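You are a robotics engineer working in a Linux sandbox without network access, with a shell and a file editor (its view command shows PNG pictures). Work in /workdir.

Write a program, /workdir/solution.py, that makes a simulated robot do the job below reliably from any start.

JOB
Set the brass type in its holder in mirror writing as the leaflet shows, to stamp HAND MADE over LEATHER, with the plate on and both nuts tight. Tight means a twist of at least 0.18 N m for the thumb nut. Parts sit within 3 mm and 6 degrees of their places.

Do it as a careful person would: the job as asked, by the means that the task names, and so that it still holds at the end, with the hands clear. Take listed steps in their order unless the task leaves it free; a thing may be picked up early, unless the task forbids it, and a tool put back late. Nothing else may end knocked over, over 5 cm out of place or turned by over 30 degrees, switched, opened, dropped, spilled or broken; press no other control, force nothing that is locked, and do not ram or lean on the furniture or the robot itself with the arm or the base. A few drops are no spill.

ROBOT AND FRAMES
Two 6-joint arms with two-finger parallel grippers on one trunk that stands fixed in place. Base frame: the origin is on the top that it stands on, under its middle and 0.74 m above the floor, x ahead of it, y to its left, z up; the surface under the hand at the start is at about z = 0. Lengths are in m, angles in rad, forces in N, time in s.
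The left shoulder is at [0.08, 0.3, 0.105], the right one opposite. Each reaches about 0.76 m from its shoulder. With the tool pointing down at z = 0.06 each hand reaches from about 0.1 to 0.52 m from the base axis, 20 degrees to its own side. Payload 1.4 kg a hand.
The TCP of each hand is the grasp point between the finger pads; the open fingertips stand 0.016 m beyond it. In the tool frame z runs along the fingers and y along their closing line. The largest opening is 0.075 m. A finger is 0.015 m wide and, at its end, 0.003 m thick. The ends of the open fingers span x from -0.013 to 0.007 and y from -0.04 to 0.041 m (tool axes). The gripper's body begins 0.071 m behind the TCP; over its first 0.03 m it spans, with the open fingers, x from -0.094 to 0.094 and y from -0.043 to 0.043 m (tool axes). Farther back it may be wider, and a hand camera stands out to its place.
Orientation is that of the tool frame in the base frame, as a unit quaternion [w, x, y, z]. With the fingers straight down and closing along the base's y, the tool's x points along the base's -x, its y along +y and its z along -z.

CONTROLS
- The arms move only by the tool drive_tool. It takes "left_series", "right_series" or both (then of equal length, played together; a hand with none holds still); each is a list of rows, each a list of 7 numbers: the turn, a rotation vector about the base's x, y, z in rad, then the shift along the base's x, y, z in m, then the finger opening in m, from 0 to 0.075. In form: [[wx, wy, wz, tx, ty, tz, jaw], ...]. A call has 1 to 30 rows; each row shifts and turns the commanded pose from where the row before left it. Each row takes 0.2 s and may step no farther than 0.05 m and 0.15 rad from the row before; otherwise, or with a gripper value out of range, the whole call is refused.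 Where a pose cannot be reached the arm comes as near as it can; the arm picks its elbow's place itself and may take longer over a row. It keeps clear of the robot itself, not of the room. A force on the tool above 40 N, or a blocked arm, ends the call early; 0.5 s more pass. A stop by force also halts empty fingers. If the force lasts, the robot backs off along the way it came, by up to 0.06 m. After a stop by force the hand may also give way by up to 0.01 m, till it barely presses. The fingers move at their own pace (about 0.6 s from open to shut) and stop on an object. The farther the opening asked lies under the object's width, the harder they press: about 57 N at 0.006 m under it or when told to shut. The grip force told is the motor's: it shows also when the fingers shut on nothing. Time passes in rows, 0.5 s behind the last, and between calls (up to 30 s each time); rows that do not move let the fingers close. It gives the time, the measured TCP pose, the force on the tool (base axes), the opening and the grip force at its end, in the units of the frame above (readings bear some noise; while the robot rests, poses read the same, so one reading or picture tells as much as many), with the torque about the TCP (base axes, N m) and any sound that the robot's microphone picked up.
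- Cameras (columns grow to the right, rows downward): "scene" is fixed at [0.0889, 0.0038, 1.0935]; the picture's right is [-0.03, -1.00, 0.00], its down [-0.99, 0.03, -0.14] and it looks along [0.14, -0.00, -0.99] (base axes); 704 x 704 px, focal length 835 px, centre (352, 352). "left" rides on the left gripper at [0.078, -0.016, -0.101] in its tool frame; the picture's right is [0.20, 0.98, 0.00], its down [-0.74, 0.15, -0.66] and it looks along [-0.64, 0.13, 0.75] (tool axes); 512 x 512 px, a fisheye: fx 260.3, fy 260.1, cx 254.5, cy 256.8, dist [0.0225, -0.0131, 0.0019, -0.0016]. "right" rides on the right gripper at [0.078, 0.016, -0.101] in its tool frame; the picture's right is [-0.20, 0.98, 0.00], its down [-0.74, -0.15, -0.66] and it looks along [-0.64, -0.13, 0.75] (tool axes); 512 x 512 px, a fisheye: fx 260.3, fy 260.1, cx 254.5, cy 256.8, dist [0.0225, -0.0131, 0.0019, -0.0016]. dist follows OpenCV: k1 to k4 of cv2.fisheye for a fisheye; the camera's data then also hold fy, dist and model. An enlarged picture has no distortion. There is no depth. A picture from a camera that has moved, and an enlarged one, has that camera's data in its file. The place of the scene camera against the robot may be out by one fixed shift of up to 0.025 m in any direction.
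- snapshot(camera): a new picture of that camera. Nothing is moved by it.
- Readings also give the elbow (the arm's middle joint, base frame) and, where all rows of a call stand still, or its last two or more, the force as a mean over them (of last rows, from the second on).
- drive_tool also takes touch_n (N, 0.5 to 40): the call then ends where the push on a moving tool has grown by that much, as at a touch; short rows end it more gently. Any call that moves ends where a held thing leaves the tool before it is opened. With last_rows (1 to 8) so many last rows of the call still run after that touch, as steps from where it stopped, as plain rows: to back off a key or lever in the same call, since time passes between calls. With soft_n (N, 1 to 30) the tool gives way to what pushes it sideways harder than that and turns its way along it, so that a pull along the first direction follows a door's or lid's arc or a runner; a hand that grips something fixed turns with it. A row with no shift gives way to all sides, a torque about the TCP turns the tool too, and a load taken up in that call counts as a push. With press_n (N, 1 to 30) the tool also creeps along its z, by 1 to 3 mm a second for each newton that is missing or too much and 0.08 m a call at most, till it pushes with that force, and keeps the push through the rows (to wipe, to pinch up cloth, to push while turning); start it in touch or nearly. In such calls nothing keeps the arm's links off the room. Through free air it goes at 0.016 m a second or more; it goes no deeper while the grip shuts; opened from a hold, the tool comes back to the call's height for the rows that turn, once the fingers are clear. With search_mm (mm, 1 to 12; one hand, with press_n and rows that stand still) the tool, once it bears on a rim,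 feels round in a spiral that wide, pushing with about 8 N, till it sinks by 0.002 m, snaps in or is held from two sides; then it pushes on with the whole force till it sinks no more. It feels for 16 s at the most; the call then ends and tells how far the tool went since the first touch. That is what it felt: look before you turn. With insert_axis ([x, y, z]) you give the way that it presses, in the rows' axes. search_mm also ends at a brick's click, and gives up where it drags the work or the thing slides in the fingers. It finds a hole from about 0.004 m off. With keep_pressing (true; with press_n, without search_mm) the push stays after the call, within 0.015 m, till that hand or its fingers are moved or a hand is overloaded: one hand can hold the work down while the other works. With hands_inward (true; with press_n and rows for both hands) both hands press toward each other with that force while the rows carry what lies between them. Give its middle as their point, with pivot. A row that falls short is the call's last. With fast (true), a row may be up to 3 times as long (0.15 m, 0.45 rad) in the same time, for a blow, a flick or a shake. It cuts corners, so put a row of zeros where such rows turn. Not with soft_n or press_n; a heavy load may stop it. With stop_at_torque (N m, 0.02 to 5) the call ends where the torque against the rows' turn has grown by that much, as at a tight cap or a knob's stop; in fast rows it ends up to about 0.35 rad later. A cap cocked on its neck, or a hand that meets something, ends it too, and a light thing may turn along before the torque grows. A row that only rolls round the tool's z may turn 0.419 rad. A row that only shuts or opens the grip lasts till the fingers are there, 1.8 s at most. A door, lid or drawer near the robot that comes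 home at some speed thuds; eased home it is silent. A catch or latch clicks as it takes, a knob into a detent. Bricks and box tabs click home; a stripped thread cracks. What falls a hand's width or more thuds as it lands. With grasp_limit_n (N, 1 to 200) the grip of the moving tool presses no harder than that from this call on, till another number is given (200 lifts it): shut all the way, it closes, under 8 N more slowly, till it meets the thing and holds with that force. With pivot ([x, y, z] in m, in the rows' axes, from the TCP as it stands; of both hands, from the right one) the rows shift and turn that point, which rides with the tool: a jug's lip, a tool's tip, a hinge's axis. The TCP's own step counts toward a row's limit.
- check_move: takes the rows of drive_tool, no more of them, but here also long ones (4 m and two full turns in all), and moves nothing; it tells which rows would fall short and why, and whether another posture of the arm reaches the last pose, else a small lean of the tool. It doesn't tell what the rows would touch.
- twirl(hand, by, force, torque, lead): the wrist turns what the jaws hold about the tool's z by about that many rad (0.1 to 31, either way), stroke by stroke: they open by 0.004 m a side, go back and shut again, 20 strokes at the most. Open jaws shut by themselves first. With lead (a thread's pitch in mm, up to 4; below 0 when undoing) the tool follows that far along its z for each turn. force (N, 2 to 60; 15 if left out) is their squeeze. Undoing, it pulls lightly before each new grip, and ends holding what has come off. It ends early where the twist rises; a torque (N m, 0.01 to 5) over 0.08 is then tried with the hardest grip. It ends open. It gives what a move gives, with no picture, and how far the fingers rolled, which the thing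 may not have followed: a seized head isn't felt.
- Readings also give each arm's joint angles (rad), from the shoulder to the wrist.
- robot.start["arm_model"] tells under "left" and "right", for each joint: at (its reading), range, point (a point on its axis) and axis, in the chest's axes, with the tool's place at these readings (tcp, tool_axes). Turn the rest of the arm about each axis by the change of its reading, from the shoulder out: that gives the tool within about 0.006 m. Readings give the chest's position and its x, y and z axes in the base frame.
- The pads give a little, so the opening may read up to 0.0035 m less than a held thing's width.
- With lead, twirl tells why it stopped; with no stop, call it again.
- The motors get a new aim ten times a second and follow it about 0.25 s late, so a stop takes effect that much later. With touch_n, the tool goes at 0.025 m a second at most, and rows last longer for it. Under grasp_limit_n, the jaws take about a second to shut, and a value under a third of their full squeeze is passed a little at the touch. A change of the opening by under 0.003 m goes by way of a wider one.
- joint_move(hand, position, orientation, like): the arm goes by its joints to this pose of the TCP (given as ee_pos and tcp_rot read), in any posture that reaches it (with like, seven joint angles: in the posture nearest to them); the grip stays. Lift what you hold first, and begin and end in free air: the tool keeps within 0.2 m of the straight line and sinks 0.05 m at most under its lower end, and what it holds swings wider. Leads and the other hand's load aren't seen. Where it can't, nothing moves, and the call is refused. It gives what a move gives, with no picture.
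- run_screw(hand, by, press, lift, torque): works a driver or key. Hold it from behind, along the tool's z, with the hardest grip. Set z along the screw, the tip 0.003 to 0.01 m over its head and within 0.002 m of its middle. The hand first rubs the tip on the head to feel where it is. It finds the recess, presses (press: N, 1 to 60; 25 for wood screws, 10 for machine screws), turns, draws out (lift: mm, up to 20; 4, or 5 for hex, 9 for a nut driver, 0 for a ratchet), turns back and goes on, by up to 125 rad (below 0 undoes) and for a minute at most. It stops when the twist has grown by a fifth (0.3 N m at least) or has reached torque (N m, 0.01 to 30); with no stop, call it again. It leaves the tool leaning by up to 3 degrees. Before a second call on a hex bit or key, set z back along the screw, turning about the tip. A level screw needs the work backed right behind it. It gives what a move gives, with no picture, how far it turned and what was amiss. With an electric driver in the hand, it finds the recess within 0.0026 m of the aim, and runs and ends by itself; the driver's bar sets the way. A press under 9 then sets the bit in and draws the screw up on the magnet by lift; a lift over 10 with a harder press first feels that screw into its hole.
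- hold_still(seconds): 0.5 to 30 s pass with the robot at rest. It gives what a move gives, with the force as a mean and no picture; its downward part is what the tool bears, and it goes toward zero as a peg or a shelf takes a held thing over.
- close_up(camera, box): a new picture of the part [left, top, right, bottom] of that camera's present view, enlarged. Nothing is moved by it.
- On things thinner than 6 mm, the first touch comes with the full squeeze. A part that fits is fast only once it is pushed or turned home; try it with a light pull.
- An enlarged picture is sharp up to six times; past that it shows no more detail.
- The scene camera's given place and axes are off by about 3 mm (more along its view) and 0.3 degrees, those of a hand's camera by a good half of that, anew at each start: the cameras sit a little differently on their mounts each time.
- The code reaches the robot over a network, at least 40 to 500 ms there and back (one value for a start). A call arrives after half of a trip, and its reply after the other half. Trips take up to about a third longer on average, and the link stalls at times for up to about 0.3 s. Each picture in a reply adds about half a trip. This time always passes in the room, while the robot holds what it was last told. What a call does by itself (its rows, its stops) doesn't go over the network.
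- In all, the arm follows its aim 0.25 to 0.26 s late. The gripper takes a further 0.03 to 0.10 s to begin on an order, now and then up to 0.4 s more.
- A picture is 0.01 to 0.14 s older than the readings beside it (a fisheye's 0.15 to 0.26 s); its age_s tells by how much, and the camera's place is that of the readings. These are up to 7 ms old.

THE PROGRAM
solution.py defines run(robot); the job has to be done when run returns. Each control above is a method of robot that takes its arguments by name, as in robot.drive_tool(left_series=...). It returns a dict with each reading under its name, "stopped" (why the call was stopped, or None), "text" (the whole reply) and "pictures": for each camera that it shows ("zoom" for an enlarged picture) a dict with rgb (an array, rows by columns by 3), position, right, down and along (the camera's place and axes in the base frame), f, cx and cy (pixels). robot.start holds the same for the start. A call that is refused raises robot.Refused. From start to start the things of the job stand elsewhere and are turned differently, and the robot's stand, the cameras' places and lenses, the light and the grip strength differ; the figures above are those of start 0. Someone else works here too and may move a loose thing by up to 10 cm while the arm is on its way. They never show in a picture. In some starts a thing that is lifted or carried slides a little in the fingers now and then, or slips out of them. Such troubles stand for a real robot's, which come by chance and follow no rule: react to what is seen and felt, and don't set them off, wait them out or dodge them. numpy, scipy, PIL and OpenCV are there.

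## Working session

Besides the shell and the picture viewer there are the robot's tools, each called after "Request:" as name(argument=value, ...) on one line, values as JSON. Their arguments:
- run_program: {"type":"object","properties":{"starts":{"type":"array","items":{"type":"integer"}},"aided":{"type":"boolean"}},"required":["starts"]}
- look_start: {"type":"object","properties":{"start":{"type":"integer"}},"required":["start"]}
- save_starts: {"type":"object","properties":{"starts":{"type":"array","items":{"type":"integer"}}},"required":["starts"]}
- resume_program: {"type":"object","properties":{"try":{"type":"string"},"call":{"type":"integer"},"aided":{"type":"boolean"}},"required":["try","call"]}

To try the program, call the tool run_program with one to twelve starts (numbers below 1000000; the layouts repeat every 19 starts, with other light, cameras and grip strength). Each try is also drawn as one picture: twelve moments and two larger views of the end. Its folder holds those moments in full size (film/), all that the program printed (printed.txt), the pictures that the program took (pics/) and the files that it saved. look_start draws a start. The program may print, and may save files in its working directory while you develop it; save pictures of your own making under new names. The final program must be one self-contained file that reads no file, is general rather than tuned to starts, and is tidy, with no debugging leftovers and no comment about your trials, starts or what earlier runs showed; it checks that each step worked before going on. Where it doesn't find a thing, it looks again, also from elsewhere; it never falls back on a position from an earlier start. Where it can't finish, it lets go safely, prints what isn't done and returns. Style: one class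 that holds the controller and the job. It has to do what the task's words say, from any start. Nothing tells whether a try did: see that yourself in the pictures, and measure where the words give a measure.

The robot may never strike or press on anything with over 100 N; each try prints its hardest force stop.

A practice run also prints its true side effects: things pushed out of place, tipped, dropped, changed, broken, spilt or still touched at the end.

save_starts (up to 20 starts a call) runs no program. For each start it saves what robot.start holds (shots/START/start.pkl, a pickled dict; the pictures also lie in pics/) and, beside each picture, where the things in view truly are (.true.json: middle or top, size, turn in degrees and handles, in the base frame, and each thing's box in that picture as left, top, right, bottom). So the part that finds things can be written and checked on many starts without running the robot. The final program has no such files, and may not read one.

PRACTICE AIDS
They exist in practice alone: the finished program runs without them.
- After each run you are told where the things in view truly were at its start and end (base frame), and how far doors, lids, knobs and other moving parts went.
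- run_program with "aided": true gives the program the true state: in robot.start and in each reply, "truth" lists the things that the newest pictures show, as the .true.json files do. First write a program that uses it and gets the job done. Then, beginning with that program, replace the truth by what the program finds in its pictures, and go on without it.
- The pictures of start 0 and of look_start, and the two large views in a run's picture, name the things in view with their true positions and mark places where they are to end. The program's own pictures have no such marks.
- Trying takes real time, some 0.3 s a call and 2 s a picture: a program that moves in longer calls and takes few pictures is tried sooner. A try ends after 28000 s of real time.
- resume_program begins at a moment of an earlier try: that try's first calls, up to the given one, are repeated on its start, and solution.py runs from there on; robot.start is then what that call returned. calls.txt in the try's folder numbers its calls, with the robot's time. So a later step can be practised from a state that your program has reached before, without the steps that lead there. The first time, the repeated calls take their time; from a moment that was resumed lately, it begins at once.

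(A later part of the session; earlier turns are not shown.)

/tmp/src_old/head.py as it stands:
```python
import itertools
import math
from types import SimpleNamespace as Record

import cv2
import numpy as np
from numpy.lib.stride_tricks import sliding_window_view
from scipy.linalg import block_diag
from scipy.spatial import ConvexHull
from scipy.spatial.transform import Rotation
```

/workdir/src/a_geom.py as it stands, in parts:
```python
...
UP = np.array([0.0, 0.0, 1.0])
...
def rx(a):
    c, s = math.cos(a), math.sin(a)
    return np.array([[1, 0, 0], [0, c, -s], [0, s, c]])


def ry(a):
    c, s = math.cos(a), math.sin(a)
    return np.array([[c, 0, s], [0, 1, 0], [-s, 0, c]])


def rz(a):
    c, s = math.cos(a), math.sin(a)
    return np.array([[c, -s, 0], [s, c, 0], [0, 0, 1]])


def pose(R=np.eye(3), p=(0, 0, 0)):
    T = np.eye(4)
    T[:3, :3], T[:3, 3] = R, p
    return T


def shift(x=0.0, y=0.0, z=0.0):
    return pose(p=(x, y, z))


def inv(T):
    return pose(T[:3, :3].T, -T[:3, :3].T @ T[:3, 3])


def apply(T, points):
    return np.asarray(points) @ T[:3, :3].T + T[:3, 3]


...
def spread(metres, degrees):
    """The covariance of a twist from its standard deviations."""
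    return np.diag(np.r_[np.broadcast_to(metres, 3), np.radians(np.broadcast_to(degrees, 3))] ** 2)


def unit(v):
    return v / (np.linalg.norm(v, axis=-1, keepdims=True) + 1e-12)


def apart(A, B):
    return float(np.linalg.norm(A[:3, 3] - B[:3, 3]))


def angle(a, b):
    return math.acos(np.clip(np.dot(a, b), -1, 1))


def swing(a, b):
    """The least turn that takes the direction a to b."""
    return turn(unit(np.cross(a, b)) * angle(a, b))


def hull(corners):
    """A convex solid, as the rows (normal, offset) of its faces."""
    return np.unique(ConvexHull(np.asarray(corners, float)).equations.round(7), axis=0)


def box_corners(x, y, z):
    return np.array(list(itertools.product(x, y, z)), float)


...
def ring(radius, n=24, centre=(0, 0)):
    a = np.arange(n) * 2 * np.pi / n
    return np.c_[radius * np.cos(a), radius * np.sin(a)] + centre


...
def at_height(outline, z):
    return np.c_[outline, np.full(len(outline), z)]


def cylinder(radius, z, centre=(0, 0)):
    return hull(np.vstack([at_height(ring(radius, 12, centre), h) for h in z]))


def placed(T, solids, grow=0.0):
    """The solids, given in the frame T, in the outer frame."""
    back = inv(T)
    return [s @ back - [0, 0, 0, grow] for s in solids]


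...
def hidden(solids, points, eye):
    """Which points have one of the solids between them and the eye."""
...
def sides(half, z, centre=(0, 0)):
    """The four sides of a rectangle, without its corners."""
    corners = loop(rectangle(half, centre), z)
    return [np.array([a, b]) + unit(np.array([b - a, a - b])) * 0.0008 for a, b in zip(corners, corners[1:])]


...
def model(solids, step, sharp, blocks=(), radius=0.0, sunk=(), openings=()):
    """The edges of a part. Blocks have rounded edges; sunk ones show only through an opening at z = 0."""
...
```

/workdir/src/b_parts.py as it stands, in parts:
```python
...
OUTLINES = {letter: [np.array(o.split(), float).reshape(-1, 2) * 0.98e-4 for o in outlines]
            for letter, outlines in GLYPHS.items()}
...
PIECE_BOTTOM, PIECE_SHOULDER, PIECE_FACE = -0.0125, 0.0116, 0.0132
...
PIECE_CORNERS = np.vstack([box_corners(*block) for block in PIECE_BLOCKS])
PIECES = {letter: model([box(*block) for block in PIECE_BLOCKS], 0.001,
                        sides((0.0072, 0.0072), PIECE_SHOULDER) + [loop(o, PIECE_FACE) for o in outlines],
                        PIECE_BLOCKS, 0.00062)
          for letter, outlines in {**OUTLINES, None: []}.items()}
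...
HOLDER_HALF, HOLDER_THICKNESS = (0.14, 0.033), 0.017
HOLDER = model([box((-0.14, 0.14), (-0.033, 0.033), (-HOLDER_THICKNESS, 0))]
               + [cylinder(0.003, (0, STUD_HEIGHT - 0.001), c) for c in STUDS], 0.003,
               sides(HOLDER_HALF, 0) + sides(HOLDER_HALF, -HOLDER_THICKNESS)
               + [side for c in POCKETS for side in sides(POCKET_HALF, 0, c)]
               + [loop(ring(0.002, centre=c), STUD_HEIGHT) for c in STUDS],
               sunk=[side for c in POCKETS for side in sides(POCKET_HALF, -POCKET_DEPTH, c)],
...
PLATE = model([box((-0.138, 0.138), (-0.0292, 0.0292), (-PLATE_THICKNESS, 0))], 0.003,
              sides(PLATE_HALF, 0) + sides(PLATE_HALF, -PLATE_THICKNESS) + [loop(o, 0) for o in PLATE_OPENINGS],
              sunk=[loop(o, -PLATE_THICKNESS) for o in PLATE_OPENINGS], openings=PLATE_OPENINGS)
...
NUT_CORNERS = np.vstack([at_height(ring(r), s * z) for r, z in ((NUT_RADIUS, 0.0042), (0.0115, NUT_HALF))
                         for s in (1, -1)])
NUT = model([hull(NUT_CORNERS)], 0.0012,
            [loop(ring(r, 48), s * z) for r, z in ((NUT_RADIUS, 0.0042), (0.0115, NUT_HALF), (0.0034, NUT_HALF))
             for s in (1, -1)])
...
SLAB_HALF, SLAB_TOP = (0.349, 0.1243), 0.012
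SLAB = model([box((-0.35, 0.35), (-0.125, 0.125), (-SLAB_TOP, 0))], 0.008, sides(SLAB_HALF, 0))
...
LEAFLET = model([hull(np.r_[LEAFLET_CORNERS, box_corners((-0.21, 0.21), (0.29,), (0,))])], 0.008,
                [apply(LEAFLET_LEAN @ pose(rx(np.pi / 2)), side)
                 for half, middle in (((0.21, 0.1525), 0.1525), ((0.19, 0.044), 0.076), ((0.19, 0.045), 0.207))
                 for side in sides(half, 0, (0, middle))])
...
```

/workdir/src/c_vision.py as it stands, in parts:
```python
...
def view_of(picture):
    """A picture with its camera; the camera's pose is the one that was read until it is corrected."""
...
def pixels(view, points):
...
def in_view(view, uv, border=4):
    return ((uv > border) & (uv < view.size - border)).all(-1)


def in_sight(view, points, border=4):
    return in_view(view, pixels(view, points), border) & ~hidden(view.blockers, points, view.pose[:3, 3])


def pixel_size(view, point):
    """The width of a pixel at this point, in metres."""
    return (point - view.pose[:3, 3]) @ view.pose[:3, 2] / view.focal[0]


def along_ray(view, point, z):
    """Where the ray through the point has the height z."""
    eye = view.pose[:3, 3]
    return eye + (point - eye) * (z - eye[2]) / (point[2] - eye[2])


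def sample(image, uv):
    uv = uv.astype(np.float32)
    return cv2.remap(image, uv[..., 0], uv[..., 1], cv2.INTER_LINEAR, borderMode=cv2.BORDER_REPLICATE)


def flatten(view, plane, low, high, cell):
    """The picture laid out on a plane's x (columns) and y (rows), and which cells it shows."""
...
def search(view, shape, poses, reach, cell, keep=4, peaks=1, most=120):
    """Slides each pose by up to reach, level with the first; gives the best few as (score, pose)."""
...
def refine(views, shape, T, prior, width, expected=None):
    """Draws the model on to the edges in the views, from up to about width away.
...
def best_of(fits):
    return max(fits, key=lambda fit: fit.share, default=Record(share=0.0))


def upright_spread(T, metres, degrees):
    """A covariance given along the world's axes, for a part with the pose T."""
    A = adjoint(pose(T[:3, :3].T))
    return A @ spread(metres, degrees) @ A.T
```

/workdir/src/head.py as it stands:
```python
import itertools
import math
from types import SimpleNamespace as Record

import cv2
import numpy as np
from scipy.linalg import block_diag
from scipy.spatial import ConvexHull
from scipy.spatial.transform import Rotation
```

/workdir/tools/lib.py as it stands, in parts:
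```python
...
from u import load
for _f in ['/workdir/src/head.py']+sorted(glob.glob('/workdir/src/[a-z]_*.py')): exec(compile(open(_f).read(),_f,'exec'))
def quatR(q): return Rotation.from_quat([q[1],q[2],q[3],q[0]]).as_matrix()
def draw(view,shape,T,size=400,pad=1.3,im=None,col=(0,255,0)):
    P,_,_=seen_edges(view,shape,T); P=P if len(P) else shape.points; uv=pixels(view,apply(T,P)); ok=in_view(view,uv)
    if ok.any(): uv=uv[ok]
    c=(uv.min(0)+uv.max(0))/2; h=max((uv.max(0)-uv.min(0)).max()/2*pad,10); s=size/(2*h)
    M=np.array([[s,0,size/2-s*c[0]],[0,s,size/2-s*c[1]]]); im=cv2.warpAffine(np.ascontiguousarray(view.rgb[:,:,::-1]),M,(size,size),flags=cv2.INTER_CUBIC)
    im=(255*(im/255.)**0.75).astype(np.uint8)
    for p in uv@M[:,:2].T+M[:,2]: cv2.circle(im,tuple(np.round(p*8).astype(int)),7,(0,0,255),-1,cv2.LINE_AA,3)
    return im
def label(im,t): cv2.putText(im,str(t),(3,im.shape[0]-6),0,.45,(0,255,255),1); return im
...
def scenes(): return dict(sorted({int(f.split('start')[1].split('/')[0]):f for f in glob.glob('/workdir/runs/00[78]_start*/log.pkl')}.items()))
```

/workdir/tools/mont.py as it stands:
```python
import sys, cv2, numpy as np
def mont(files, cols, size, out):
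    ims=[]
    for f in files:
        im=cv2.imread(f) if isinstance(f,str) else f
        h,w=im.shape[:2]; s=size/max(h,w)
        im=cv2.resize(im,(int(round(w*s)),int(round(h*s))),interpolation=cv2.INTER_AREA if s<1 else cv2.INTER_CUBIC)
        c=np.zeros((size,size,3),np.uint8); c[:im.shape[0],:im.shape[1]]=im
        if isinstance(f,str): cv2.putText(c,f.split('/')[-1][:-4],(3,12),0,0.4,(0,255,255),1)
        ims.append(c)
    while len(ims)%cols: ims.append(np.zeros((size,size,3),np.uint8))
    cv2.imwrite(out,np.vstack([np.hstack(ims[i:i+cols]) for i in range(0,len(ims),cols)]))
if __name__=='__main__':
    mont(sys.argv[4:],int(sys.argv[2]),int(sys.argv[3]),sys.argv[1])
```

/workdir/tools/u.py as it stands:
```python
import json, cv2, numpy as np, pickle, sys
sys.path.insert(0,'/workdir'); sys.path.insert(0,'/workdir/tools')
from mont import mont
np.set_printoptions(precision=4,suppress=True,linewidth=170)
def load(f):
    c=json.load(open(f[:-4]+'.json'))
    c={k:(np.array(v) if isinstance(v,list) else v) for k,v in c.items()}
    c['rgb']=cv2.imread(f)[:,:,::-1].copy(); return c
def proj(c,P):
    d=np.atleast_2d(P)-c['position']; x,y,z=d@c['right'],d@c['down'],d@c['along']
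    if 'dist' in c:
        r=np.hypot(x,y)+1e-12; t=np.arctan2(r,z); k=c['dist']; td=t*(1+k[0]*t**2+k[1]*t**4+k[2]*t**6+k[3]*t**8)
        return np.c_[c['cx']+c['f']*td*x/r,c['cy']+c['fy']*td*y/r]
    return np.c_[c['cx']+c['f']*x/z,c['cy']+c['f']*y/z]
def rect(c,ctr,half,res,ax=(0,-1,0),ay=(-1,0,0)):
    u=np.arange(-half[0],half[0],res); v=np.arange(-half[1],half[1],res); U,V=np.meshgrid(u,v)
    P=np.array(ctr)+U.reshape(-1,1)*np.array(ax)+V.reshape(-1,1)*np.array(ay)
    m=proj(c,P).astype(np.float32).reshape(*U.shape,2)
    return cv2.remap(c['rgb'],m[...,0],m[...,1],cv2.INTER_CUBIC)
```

View /tmp/a.png

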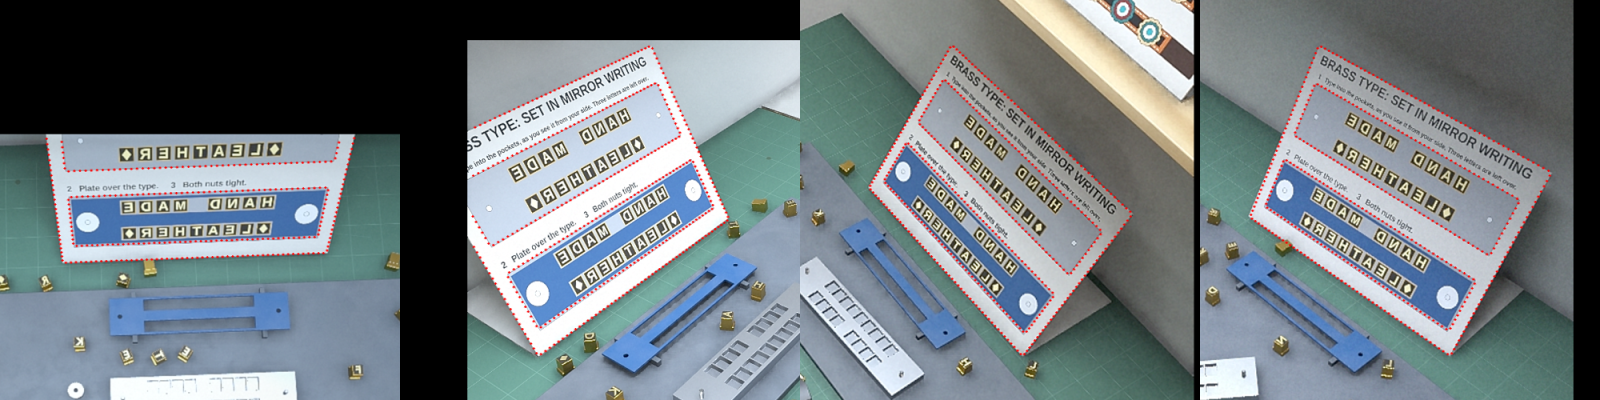

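```bash
cd /workdir && cat > src/e_find.py <<'E'
# ---------------------------------------------------------------- finding the parts

def resting(corners, R, xy, floor):
    """The pose of a part with the turn R that stands on the floor."""
    return pose(R, (*xy[:2], floor - (corners @ R[2]).min()))


def headings(R, span, step):
    return [rz(a) @ R for a in np.radians(np.arange(0, span, step))]


def levelled(T):
    """The nearest pose with its z straight up."""
    return pose(swing(T[:3, 2], UP) @ T[:3, :3], T[:3, 3])


def beyond(T, half, points):
    """How far the points lie outside a rectangle round the pose T (below zero inside it)."""
    return (abs(apply(inv(T), points)[..., :2]) - half).max(-1)


def glyph_images(cell=0.0004, half=0.0068):
    n, images = round(2 * half / cell), {}
    for letter, outlines in OUTLINES.items():
        image = np.zeros((8 * n, 8 * n), np.float32)
        cv2.fillPoly(image, [np.round((o + half) / cell * 8).astype(np.int32) for o in outlines], 1.0)
        images[letter] = cv2.GaussianBlur(cv2.resize(image, (n, n), interpolation=cv2.INTER_AREA), (0, 0), 0.8)
    return images


GLYPH_IMAGES = glyph_images()


def read_letter(view, T):
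    """The letters that a piece's face may bear, as (likeness, letter, pose), the likeliest first."""
    found = []
    for quarter in range(4):
        turned = T @ pose(rz(quarter * np.pi / 2))
        face, _ = flatten(view, turned @ shift(z=PIECE_FACE), (-0.0078, -0.0078), (0.0079, 0.0079), 0.0004)
        found += [(float(cv2.matchTemplate(face[..., 0] + face[..., 1], glyph, cv2.TM_CCOEFF_NORMED).max()),
                   letter, turned) for letter, glyph in GLYPH_IMAGES.items()]
    return sorted(found, key=lambda f: -f[0])


def brassiness(image):
    """How much each colour is like brass, or like brass that glares (0 to 1)."""
    red, green, blue = np.moveaxis(image, -1, 0)
    yellow = np.clip(((red - blue) / (red + green + blue + 40) - 0.02) / 0.05, 0, 1) * (green > 0.6 * red)
    return np.maximum(yellow, np.clip((np.minimum(red, green) - 235) / 10, 0, 1))


def colours(view, points):
    return sample(view.smooth, pixels(view, points)[None])[0]


def brass_spots(view, low, high):
    """The middles of the piece-sized patches of brass between two corners of the table."""
    level, cell = shift(z=0.02), 0.002
    image, shown = flatten(view, level, low, high, cell)
    points = at_height(np.argwhere(shown)[:, ::-1] * cell + low, 0.02)
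    shown[shown] = in_sight(view, points)
    brass = brassiness(image) * shown
    near, around = cv2.GaussianBlur(brass, (0, 0), 3), cv2.blur(brass, (41, 41))
    j, i = np.nonzero((near == cv2.dilate(near, np.ones((7, 7)))) & (near > 0.2) & (around < 0.45))
    return at_height(np.c_[i, j] * cell + low, 0.02)[np.argsort(-near[j, i])]


PIECE_INSIDE = box_corners(*[np.linspace(-h, h, 5) for h in (0.0065, 0.0065, 0.0105)])
PIECE_AROUND = box_corners(*[np.linspace(-h, h, 7) for h in (0.0105, 0.0115, 0.015)])


def brass_match(view, T):
    """How much of a piece's outline is filled with brass, and how much of the strip round it."""
    outside = ~hidden(placed(np.eye(4), PIECES[None].solids, 0.001), PIECE_AROUND, apply(inv(T), view.pose[:3, 3]))
    outside &= ~hidden(placed(np.eye(4), PIECES[None].solids, 0.001), 2 * PIECE_AROUND - apply(inv(T), view.pose[:3, 3]),
                       apply(inv(T), view.pose[:3, 3]))
    shares = []
    for points in (apply(T, PIECE_INSIDE), apply(T, PIECE_AROUND[outside])):
        points = points[in_sight(view, points)]
        shares.append(float(brassiness(colours(view, points)).mean()) if len(points) else 0.0)
    return shares


def fit_piece(view, T, metres, degrees, width):
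    """Fits a piece near the pose T, with its letter if that can be read; its score tells how well."""
    fit = refine([view], PIECES[None], T, upright_spread(T, metres, degrees), width)
    fit.letter, bonus = None, 0.0
    if fit.pose[:3, 2] @ unit(view.pose[:3, 3] - T[:3, 3]) > 0.35 and fit.share > 0.4:
        likeness, letter, _ = (guesses := read_letter(view, fit.pose))[0]
        bonus = 0.2 if likeness > 0.72 else -0.15
        if bonus > 0:
            fit = best_of(refine([view], PIECES[letter], B, upright_spread(B, metres, degrees), width / 2)
                          for other, same, B in guesses[:4] if same == letter and other > likeness - 0.05)
            fit.letter = letter
    inside, outside = brass_match(view, fit.pose)
    fit.score = fit.share * min(1, inside / 0.3) + bonus + 0.3 * (inside - 1) - 0.6 * outside
    return fit


def piece_at(view, spot, floors, reach, metres, degrees):
    """The piece at rest that shows near this spot."""
    cell = min(max(pixel_size(view, spot), 0.0004), 0.0007)
    best = Record(score=-1.0)
    for rest, span in zip(PIECE_RESTS, (180, 360, 360, 180)):
        for floor in floors:
            poses = [resting(PIECE_CORNERS, R, along_ray(view, spot, floor + 0.011), floor)
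                     for R in headings(rest, span, 10)]
            for _, T in search(view, PIECES[None], poses, reach, cell, 2, most=80):
                fit = fit_piece(view, T, metres, degrees, 2 * cell)
                fit.floor = floor
                best = max(best, fit, key=lambda f: f.score)
        if best.score > 0.85 and best.letter:
            break
    return best


def nuts_at(view, spot, floors, reach, metres, degrees, peaks=1):
    """The fits of a nut at rest near this spot, flat or on its edge."""
    cell, fits = max(pixel_size(view, spot), reach / 200, 0.0005), []
    for floor in floors:
        for turns in ([NUT_RESTS[0]], headings(NUT_RESTS[1], 180, 15)):
            poses = [resting(NUT_CORNERS, R, along_ray(view, spot, floor + 0.008), floor) for R in turns]
            for _, T in search(view, NUT, poses, reach, cell, peaks + 1, peaks, most=90):
                fit = refine([view], NUT, T, upright_spread(T, metres, degrees), 2 * cell)
                inside = apply(fit.pose, at_height(ring(0.008), 0))
                red, green, blue = np.median(colours(view, inside), axis=0)
                tint = (max(red, green, blue) - min(red, green, blue)) / (red + green + blue + 40)
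                fit.floor, fit.tint = floor, tint
                fit.score = fit.share * min(1, fit.count / 100) - 4 * max(0, tint - 0.08)
                fits.append(fit)
    return sorted(fits, key=lambda fit: -fit.score)


def find_slab(view):
    """The slab, as high or low as it seems to the camera."""
    poses = [pose(rz(np.radians(a)), (0.33, 0, SLAB_TOP + dz)) for dz in (0, -0.015, 0.015) for a in range(-110, -69)]
    return best_of(refine([view], SLAB, T, spread(0.015, (0.1, 0.1, 2)), 0.006)
                   for _, T in search(view, SLAB, poses, 0.25, 0.004))


def find_leaflet(view, slab):
    poses = [slab @ pose(rz(np.radians(a)), (0, 0.18, -SLAB_TOP)) for a in range(-15, 16)]
    return best_of(refine([view], LEAFLET, T, spread((0.02, 0.02, 0.001), (0.5, 0.2, 2)), 0.005)
                   for _, T in search(view, LEAFLET, poses, 0.15, 0.004))


def find_long_part(view, tiles, shape, slab, height, span):
    """The fits of the holder or the plate, level or tilted."""
    fits = []
    poses = [pose(R, (*slab[:2, 3], height)) for R in headings(np.eye(3), 180, 1.5)]
    for _, T in search(view, shape, poses, 0.36, 0.003, 5):
        coarse = refine([view], shape, T, spread((0.01, 0.01, 0.008), (3, 4, 2)), 0.004)
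        near = [tile for tile in tiles if in_view(tile, pixels(tile, apply(coarse.pose, shape.points))).mean() > 0.15]
        for R in headings(np.eye(3), span, 180) if near and coarse.share > 0.3 else ():
            B = coarse.pose @ pose(R)
            fits.append(refine(near, shape, B, spread((0.01, 0.01, 0.005), (3, 4, 2)), 0.0015))
            fits[-1].views = near
    return fits


def blueness(view, T):
    """How blue the plate's middle bar is, if it has the pose T."""
    red, green, blue = colours(view, apply(T, box_corners(np.linspace(-0.1, 0.1, 15), (0,), (0,)))).T
    return float(np.median((blue - red) / (red + green + blue + 40)))
E
cat >> src/b_parts.py <<'E'

# The ways in which the small parts can lie at rest.
PIECE_RESTS = [np.eye(3), ry(np.pi / 2), rx(np.radians(97)), rx(np.pi)]
NUT_RESTS = [np.eye(3), rx(np.pi / 2)]
E
cat > /tmp/w2.py <<'E'
import sys; sys.path.insert(0,'/workdir/tools')
from lib import *
CAM=pickle.load(open('/tmp/cam.pkl','rb')); ims=[]; OUT={}
SL=model(SLAB.solids,.008,sides(SLAB_HALF,0)+sides((.35,.125),-SLAB_TOP))
for s,fn in scenes().items():
    L=pickle.load(open(fn,'rb')); v=view_of(L['snap']['pictures']['scene']); H=L['start']['truth'][0]; t0=time.time()
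    tiles=[view_of(t[2]) for t in L['tiles']]
    f=find_slab(v); out=[]
    for sh in (SLAB,SL):
        g=refine(tiles,sh,f.pose,spread(.01,[.2,.2,2]),.002); out+=['%.2f %.1f'%(g.share,(CAM[s]@inv(v.read)@g.pose)[2,3]*1e3)]
    up=shift(z=SLAB_TOP-g.pose[2,3]); S=levelled(up@g.pose)
    for t in tiles+[v]: t.pose=up@t.read
    lf=find_leaflet(v,S)
    for t in tiles+[v]: t.blockers=placed(lf.pose,LEAFLET.solids)
    hs=sorted(find_long_part(v,tiles,HOLDER,S,.027,360),key=lambda f:-f.share)
    ps=sorted(find_long_part(v,tiles,PLATE,S,.027,180),key=lambda f:-f.share)
    h=hs[0]; Ht=CAM[s]@inv(v.pose)@h.pose; p=ps[0]
    print(s,out,'H',[round(x.share,2) for x in hs[:4]],((Ht[:3,3]-H['centre'])*1e3).round(1),'z%.1f'%(h.pose[2,3]*1e3),'yaw %.1f/%.1f tilt %.1f/%.1f'%(np.degrees(math.atan2(h.pose[1,0],h.pose[0,0])),H['yaw'],np.degrees(angle(h.pose[:3,2],UP)),H['tilt']),
      'P',['%.2f/%.2f'%(x.share,blueness(v,x.pose)) for x in ps[:3]],((inv(S)@p.pose)[:3,3]*1e3).round(1),'%.1f'%np.degrees(angle(p.pose[:3,2],UP)),round(time.time()-t0,1))
    OUT[s]=Record(up=up,slab=S,leaf=lf.pose,holder=h.pose,plate=p.pose).__dict__
pickle.dump(OUT,open('/tmp/w2.pkl','wb'))
E
python3 /tmp/w2.py
```

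```text
0 ['0.99 11.6', '0.72 11.6'] H [0.97, 0.95, 0.37, 0.34] [0.3 0.1 0.6] z27.9 yaw -89.7/-90.0 tilt 0.6/0.0 P ['0.85/0.29', '0.64/0.07', '0.49/0.08'] [ 0.  75.7 13.4] 0.4 3.1
1 ['1.00 11.8', '0.71 11.8'] H [0.99, 0.97, 0.59, 0.58] [ 0.5 -0.5 -0.2] z26.9 yaw -89.8/-90.0 tilt 0.7/0.0 P ['0.99/0.30', '0.60/0.22', '0.41/0.25'] [-0.1 75.6 13.5] 0.6 3.5
2 ['0.99 11.9', '0.78 11.9'] H [0.98, 0.98, 0.97, 0.97] [ 0.7  0.1 -0.3] z27.0 yaw -90.1/-90.0 tilt 0.3/0.0 P ['0.93/0.30', '0.63/0.30', '0.55/0.30'] [ 0.1 75.9 13.4] 0.6 4.1
3 ['0.88 15.3', '0.69 15.3'] H [0.9, 0.88, 0.6, 0.58] [ 0.8 -1.1  0. ] z23.6 yaw -90.0/-90.0 tilt 0.5/0.0 P ['0.98/0.32', '0.57/0.04', '0.46/0.10'] [ 8.4 80.7  7.3] 0.7 5.5
4 ['0.98 12.0', '0.69 12.0'] H [1.0, 1.0, 1.0, 0.97] [ 0.7 -0.5 -1.1] z25.8 yaw -90.1/-90.0 tilt 0.9/0.0 P ['0.97/0.25', '0.32/0.17', '0.31/0.20'] [ 0.7 76.3 12.3] 0.8 3.8
5 ['0.97 11.6', '0.75 10.7'] H [1.0, 0.97, 0.27, 0.27] [ 0.5 -0.3 -0.6] z27.5 yaw -90.0/-90.0 tilt 0.7/0.0 P ['0.98/0.27', '0.36/0.23', '0.33/0.25'] [ 0.7 75.4 14.1] 0.8 2.4
6 ['0.98 12.0', '0.79 12.1'] H [1.0, 1.0, 0.97, 0.97] [ 0.5 -0.2 -0.3] z26.6 yaw -90.2/-90.0 tilt 0.7/0.0 P ['0.98/0.23', '0.72/-0.01', '0.59/-0.01'] [-0.1 75.8 13.6] 0.4 3.3
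7 ['0.82 11.5', '0.57 11.1'] H [0.85, 0.83, 0.42, 0.41] [ 0.7 -0.2 -2.3] z23.1 yaw 71.5/71.0 tilt 14.0/7.0 P ['0.75/0.26', '0.60/0.03', '0.52/0.26'] [-0.3 75.9 13.1] 0.9 3.0
8 ['0.98 11.6', '0.71 11.6'] H [1.0, 0.98, 0.64, 0.63] [ 0.8  0.2 -0.4] z26.9 yaw -89.8/-90.0 tilt 0.6/0.0 P ['0.85/0.29', '0.57/0.29', '0.35/0.25'] [ 0.1 75.6 13.8] 0.8 3.5
9 ['1.00 11.8', '0.72 11.8'] H [1.0, 0.98, 0.97, 0.87] [ 0.8  0.1 -0.9] z26.2 yaw -90.0/-90.0 tilt 0.7/0.0 P ['0.91/0.28', '0.64/0.05', '0.41/0.24'] [ 0.1 75.8 13.8] 0.6 4.4
10 ['0.97 13.6', '0.68 13.6'] H [0.99, 0.96, 0.41, 0.4] [ 1.4 -2.3 -2.9] z22.7 yaw -89.9/-90.0 tilt 0.8/0.0 P ['0.85/0.35', '0.35/0.30', '0.35/0.31'] [ 2.8 76.2 12.2] 0.3 4.9
12 ['0.95 12.7', '0.63 7.4'] H [1.0, 0.97, 0.67, 0.65] [ 2.7  2.9 -4.3] z27.3 yaw 93.9/94.0 tilt 0.4/0.0 P ['0.80/0.29', '0.80/0.29', '0.50/0.29'] [ 0.8 74.1 16.4] 0.7 5.1
13 ['0.88 13.7', '0.64 13.7'] H [0.88, 0.85, 0.63, 0.6] [ 0.9  1.8 -1.9] z20.2 yaw -39.4/-40.0 tilt 4.0/4.0 P ['0.86/0.31', '0.45/0.30', '0.41/0.01'] [-4.3 77.7 10.7] 0.5 5.7
15 ['0.97 12.0', '0.77 12.0'] H [0.99, 0.96, 0.85, 0.8] [ 1.  -0.1 -1.3] z13.3 yaw 91.4/92.0 tilt 0.4/0.0 P ['1.00/0.29', '0.36/0.25', '0.31/0.18'] [ 0.  75.8 12.9] 0.3 3.4
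16 ['1.00 11.7', '0.75 11.7'] H [0.97, 0.94, 0.31, 0.3] [ 0.9  0.3 -2.2] z24.9 yaw -90.3/-90.0 tilt 0.9/0.0 P ['0.99/0.25', '0.32/0.06', '0.30/0.17'] [-0.  75.7 13.4] 0.6 3.2
18 ['0.97 13.9', '0.64 13.8'] H [0.99, 0.96, 0.53, 0.52] [ 1.7 -2.8 -3.1] z22.0 yaw -89.9/-90.0 tilt 0.7/0.0 P ['0.82/0.34', '0.41/0.34', '0.37/0.05'] [ 4.5 76.9 11.1] 0.5 5.9
```

```bash
cd /workdir && python3 - <<'E'
import re
s=open('src/e_find.py').read()
s=s.replace('''def find_long_part(''','''def floor_under(slab, points):
    return np.where(beyond(slab, SLAB_HALF, points) < 0, SLAB_TOP, 0.0)


def bedded(view, slab, T):
    """The holder that shows at T, as it comes to rest on the slab, the mat or both."""
    bottom = box_corners(np.linspace(-0.14, 0.14, 57), np.linspace(-0.033, 0.033, 9), (0,))
    for _ in range(2):
        T = levelled(T)
        points = apply(T, bottom)
        plane = linprog([0, 0, 1], -at_height((points - T[:3, 3])[:, :2], 1), -floor_under(slab, points),
                        bounds=(None, None)).x
        T = pose(swing(UP, unit(np.r_[-plane[:2], 1])) @ T[:3, :3], along_ray(view, T[:3, 3], plane[2] + HOLDER_THICKNESS))
    return T


def find_long_part(''')
open('src/e_find.py','w').write(s)
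s=open('src/head.py').read().replace('from scipy.spatial import C','from scipy.optimize import linprog\nfrom scipy.spatial import C'); open('src/head.py','w').write(s)
E
cat > /tmp/w3.py <<'E'
import sys; sys.path.insert(0,'/workdir/tools')
from lib import *
W=pickle.load(open('/tmp/w2.pkl','rb')); ims=[]; OUT={}
for s,fn in scenes().items():
    if len(sys.argv)>2 and str(s) not in sys.argv[2:]: continue
    L=pickle.load(open(fn,'rb')); v=view_of(L['snap']['pictures']['scene']); tiles=[view_of(t[2]) for t in L['tiles']]; t0=time.time(); w=Record(**W[s]); S=w.slab
    for t in tiles+[v]: t.pose=w.up@t.read
    Hh=bedded(v,S,w.holder)
    fixed=[cylinder(.05,(0,.05)),cylinder(.035,(0,.1)),cylinder(.055,(0,.16),(.06,.3)),cylinder(.055,(0,.16),(.06,-.3))]
    for t in tiles: t.blockers=placed(w.leaf,LEAFLET.solids,.003)+placed(Hh,HOLDER.solids[:1],.001)+fixed
    found=[]; tried=0; rej=[]
    def floors(t,p,r): return [z for z in (0,SLAB_TOP) if (lambda d:d<r if z else d>-r)(beyond(S,SLAB_HALF,along_ray(t,p,z+.011)))]
    for t,(x,y,_) in zip(tiles,L['tiles']):
        for p in brass_spots(t,np.array([x-.145,y-.125]),np.array([x+.145,y+.125])):
            if any(hidden(placed(g.pose,PIECES[None].solids,.003),along_ray(t,p,-.01)[None],t.pose[:3,3])[0] for g in found): continue
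            g=piece_at(t,p,floors(t,p,.008),.014,(.003,.003,.0008),(.7,.7,6)); tried+=1; g.view=t
            if g.score>.5 and all(apart(g.pose,f.pose)>.014 for f in found): found.append(g)
            elif g.score>0.25: rej.append(round(g.score,2)); ims.append(label(draw(t,PIECES[g.letter],g.pose,size=120),f'{s} no {g.score:.2f}'))
    t1=time.time(); nuts=[]
    for t,(x,y,_) in zip(tiles,L['tiles']):
        t.blockers+= [b for g in found for b in placed(g.pose,[hull(PIECE_CORNERS)],.001) if abs(g.pose[:2,3]-(x,y)).max()<.2]
        for g in nuts_at(t,np.array([x,y,.01]),[0,SLAB_TOP],.14,(.003,.003,.0008),(.7,.7,6),2):
            g.view=t; d=beyond(S,SLAB_HALF,g.pose[:3,3])
            if (d<.003 if g.floor else d>0): nuts.append(g)
    N=[]
    for g in sorted(nuts,key=lambda g:-g.score):
        if all(apart(g.pose,f.pose)>.024 for f in N): N.append(g)
    for g in N[:3]: ims.append(label(draw(g.view,NUT,g.pose,size=120),f'{s} N{g.score:.2f} {g.tint:.2f}'))
    tr={tuple(t['centre']):t for t in L['start']['truth'][1:]+L['snap']['truth'][1:]}.values()
    E=[];bad=[]
    for t in tr:
        g=min(found,key=lambda g:np.linalg.norm(g.pose[:2,3]-t['centre'][:2])); n='*' if 'diamond' in t['name'] else t['name'].split()[1].upper()
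        d=g.pose[:3,3]-t['centre']; tilt=np.degrees(angle(g.pose[:3,2],UP))
        if np.linalg.norm(d)>.03: bad.append(('miss',n,t['centre'])); continue
        E.append(d); dy=(np.degrees(math.atan2(g.pose[1,0],g.pose[0,0]))-t['yaw']+180)%360-180
        if n in 'HN*': dy=(dy+90)%180-90
        if abs(tilt-t['tilt'])>4 or (g.letter!=n and (t['tilt']==0 or g.letter)) or (t['tilt']==0 and abs(dy)>5): bad.append((n,g.letter,round(tilt),t['tilt'],round(dy))); ims.append(label(draw(g.view,PIECES[g.letter],g.pose,size=120),f'{s} {n} {g.score:.2f}'))
    print(s,'tilt %.1f'%np.degrees(angle(Hh[:3,2],UP)),len(found),'tried',tried,''.join(sorted(g.letter or '?' for g in found)),'min %.2f'%min(g.score for g in found),rej,(np.std(E,0)*1e3).round(1),bad,'nuts',[round(g.score,2) for g in N[:4]],round(t1-t0),round(time.time()-t1),flush=True)
pickle.dump(ims,open('/tmp/ims%s.pkl'%sys.argv[1],'wb'))
E
(python3 /tmp/w3.py a 0 1 2 3 4 5 6 7 > /tmp/oa &  python3 /tmp/w3.py b 8 9 10 12 13 15 16 18 >/tmp/ob; wait); cat /tmp/oa /tmp/ob; python3 -c "
import sys; sys.path.insert(0,'/workdir/tools')
from lib import *
mont((pickle.load(open('/tmp/imsa.pkl','rb'))+pickle.load(open('/tmp/imsb.pkl','rb')))[:112],14,120,'/tmp/a.png')"
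```

```text
0 tilt 0.0 19 tried 20 **???AABDDEEEFKMNRT min 0.83 [0.41] [1.6 0.8 0.2] [('miss', 'A', [0.183, 0.001, 0.013])] nuts [0.77, 0.75, 0.68, 0.62] 5 6
1 tilt 0.0 18 tried 19 **????AAABDEFHKLRT min 0.76 [0.44] [1.  0.8 1.2] [('miss', 'M', [0.313, 0.441, 0.013]), ('miss', 'D', [0.378, 0.439, 0.009]), ('E', None, 179, 90, 180), ('H', None, 98, 90, -47)] nuts [0.84, 0.83, np.float32(0.71), np.float32(0.53)] 5 4
2 tilt 0.0 20 tried 23 **???AABDEEEFHHKLMRT min 0.84 [0.28, 0.4, 0.3] [0.3 0.4 0.3] [] nuts [0.86, 0.85, 0.65, 0.59] 7 6
3 tilt 0.0 20 tried 41 **????AAABDDEFHHKMNT min 0.55 [0.26, 0.28] [0.7 0.8 0.4] [('miss', 'E', [0.107, -0.468, 0.013]), ('miss', 'T', [0.405, -0.355, 0.013])] nuts [np.float32(0.19), np.float32(0.16), 0.0, 0.0] 13 2
4 tilt 0.0 20 tried 30 *???AABDEEEFHHKLMNRT min 0.79 [0.29] [0.4 0.4 0.2] [] nuts [0.89, 0.87, 0.55, 0.51] 8 3
5 tilt 0.0 20 tried 20 **?AABDDEEEFHHKLMNRT min 0.83 [] [1.3 0.7 4.1] [] nuts [0.93, 0.9, 0.77, 0.68] 5 6
6 tilt 0.0 20 tried 35 **?AABDDEEEFHHKLMNRT min 0.81 [0.42, 0.29, 0.25] [1.4 0.7 0.1] [] nuts [0.91, 0.9, 0.73, 0.6] 9 5
7 tilt 7.2 20 tried 23 **??AABDDEEFHHKLMNRT min 0.86 [0.45] [3.3 5.3 3.1] [('H', None, 97, 0, 32)] nuts [0.88, 0.88, 0.78, 0.62] 6 5
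8 tilt 0.0 20 tried 24 **????AAABDDEEEFHKNR min 0.72 [0.27, 0.39] [1.8 1.4 4.1] [('M', None, 90, 97, -52)] nuts [0.87, 0.86, 0.55, 0.53] 7 6
9 tilt 0.0 20 tried 28 **?AAABDDEEFHHKLMNRT min 0.89 [0.45, 0.36, 0.37, 0.35] [0.6 0.3 0.2] [] nuts [0.89, 0.85, 0.61, 0.57] 7 5
10 tilt 0.0 20 tried 20 *??AAABDDEEEFHHKLMNT min 0.71 [] [1.6 2.9 4. ] [] nuts [0.94, 0.94, 0.68, np.float32(0.49)] 6 6
12 tilt 0.0 19 tried 23 *??AAABDDEEEFHKLMNR min 0.83 [0.25, 0.26, 0.27] [2.3 2.4 3. ] [('M', 'M', 2, 0, -6), ('miss', 'H', [0.204, -0.217, 0.013])] nuts [0.91, 0.87, np.float32(0.67), 0.61] 7 5
13 tilt 3.7 19 tried 24 **??AABDDEEFHHKLNRT min 0.89 [0.44, 0.3, 0.43] [2.2 2.7 3.1] [('miss', 'E', [0.265, -0.285, 0.025])] nuts [np.float32(0.74), 0.67, 0.63, 0.59] 6 5
15 tilt 0.0 20 tried 22 **?AAABDDEEFHHKLMNRT min 0.89 [0.34] [0.8 0.8 3. ] [] nuts [0.83, np.float32(0.68), np.float32(0.63), np.float32(0.62)] 6 5
16 tilt 0.0 20 tried 23 **??AAABDDEEFHKLMNRT min 0.78 [0.37] [0.6 0.5 0.3] [('L', 'L', 1, 0, -5)] nuts [0.83, 0.8, 0.63, 0.6] 5 4
18 tilt 0.0 20 tried 21 **?AAABDDEEFHHKLMNRT min 0.85 [0.28] [2.  2.9 3. ] [('E', None, 97, 90, 141)] nuts [0.98, 0.95, np.float32(0.6), 0.53] 4 5
```

View /tmp/a.png

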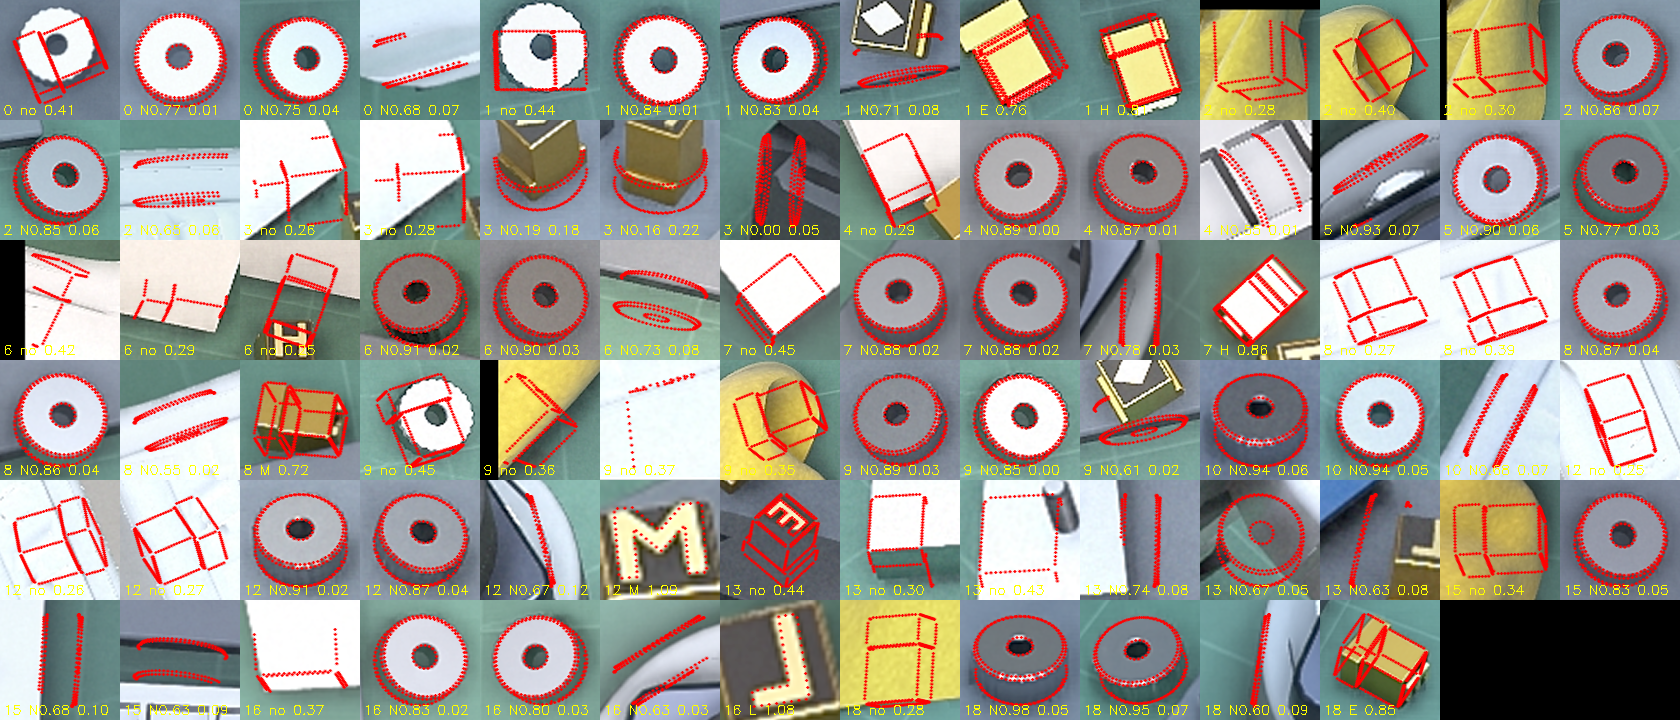

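```bash
cd /workdir && cat > /tmp/w4.py <<'E'
import sys; sys.path.insert(0,'/workdir/tools')
from lib import *
W=pickle.load(open('/tmp/w2.pkl','rb')); ims=[]
def crop(s,px):
    L=pickle.load(open(scenes()[s],'rb')); v=view_of(L['snap']['pictures']['scene']); tiles=[view_of(t[2]) for t in L['tiles']]
    for t in tiles+[v]: t.pose=W[s]['up']@t.read
    if len(px)==2:
        d=v.pose[:3,:3]@np.r_[(np.array(px)*704/420-v.centre)/v.focal,1]; p=along_ray(v,v.pose[:3,3]+d,.01)
    else: p=np.array(px)
    t=min(tiles,key=lambda t:abs(pixels(t,p)-t.size/2).max()); c=pixels(t,p); h=.04/pixel_size(t,p); k=140/h
    print(s,p,pixel_size(t,p))
    ims.append(label(cv2.warpAffine(np.ascontiguousarray(t.rgb[:,:,::-1]),np.array([[k,0,140-k*c[0]],[0,k,140-k*c[1]]]),(280,280),flags=cv2.INTER_CUBIC),s))
crop(3,(89,370)); crop(3,(290,131)); crop(13,(100,160)); crop(13,(248,186)); crop(15,(148,132)); crop(0,(.183,.001,.013)); crop(13,(.265,-.285,.025)); crop(3,(.405,-.355,.013)); crop(3,(.107,-.468,.013)); crop(12,(.204,-.217,.013))
mont(ims,5,280,'/tmp/a.png')
E
python3 /tmp/w4.py
```

```text
3 [0.1866 0.1999 0.01  ] 0.0002928253545119319
3 [ 0.2652 -0.5034  0.01  ] 0.0006031279146529858
13 [0.259  0.3802 0.01  ] 0.0005545842245722216
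13 [0.4794 0.0432 0.01  ] 0.0006080582853612523
15 [0.454  0.1416 0.01  ] 0.0004556062171510257
0 [0.183 0.001 0.013] 0.00046082602341543356
13 [ 0.265 -0.285  0.025] 0.0006525528083575991
3 [ 0.405 -0.355  0.013] 0.0005561077849931685
3 [ 0.107 -0.468  0.013] 0.0005595327789060565
12 [ 0.204 -0.217  0.013] 0.0005901798092735527
```

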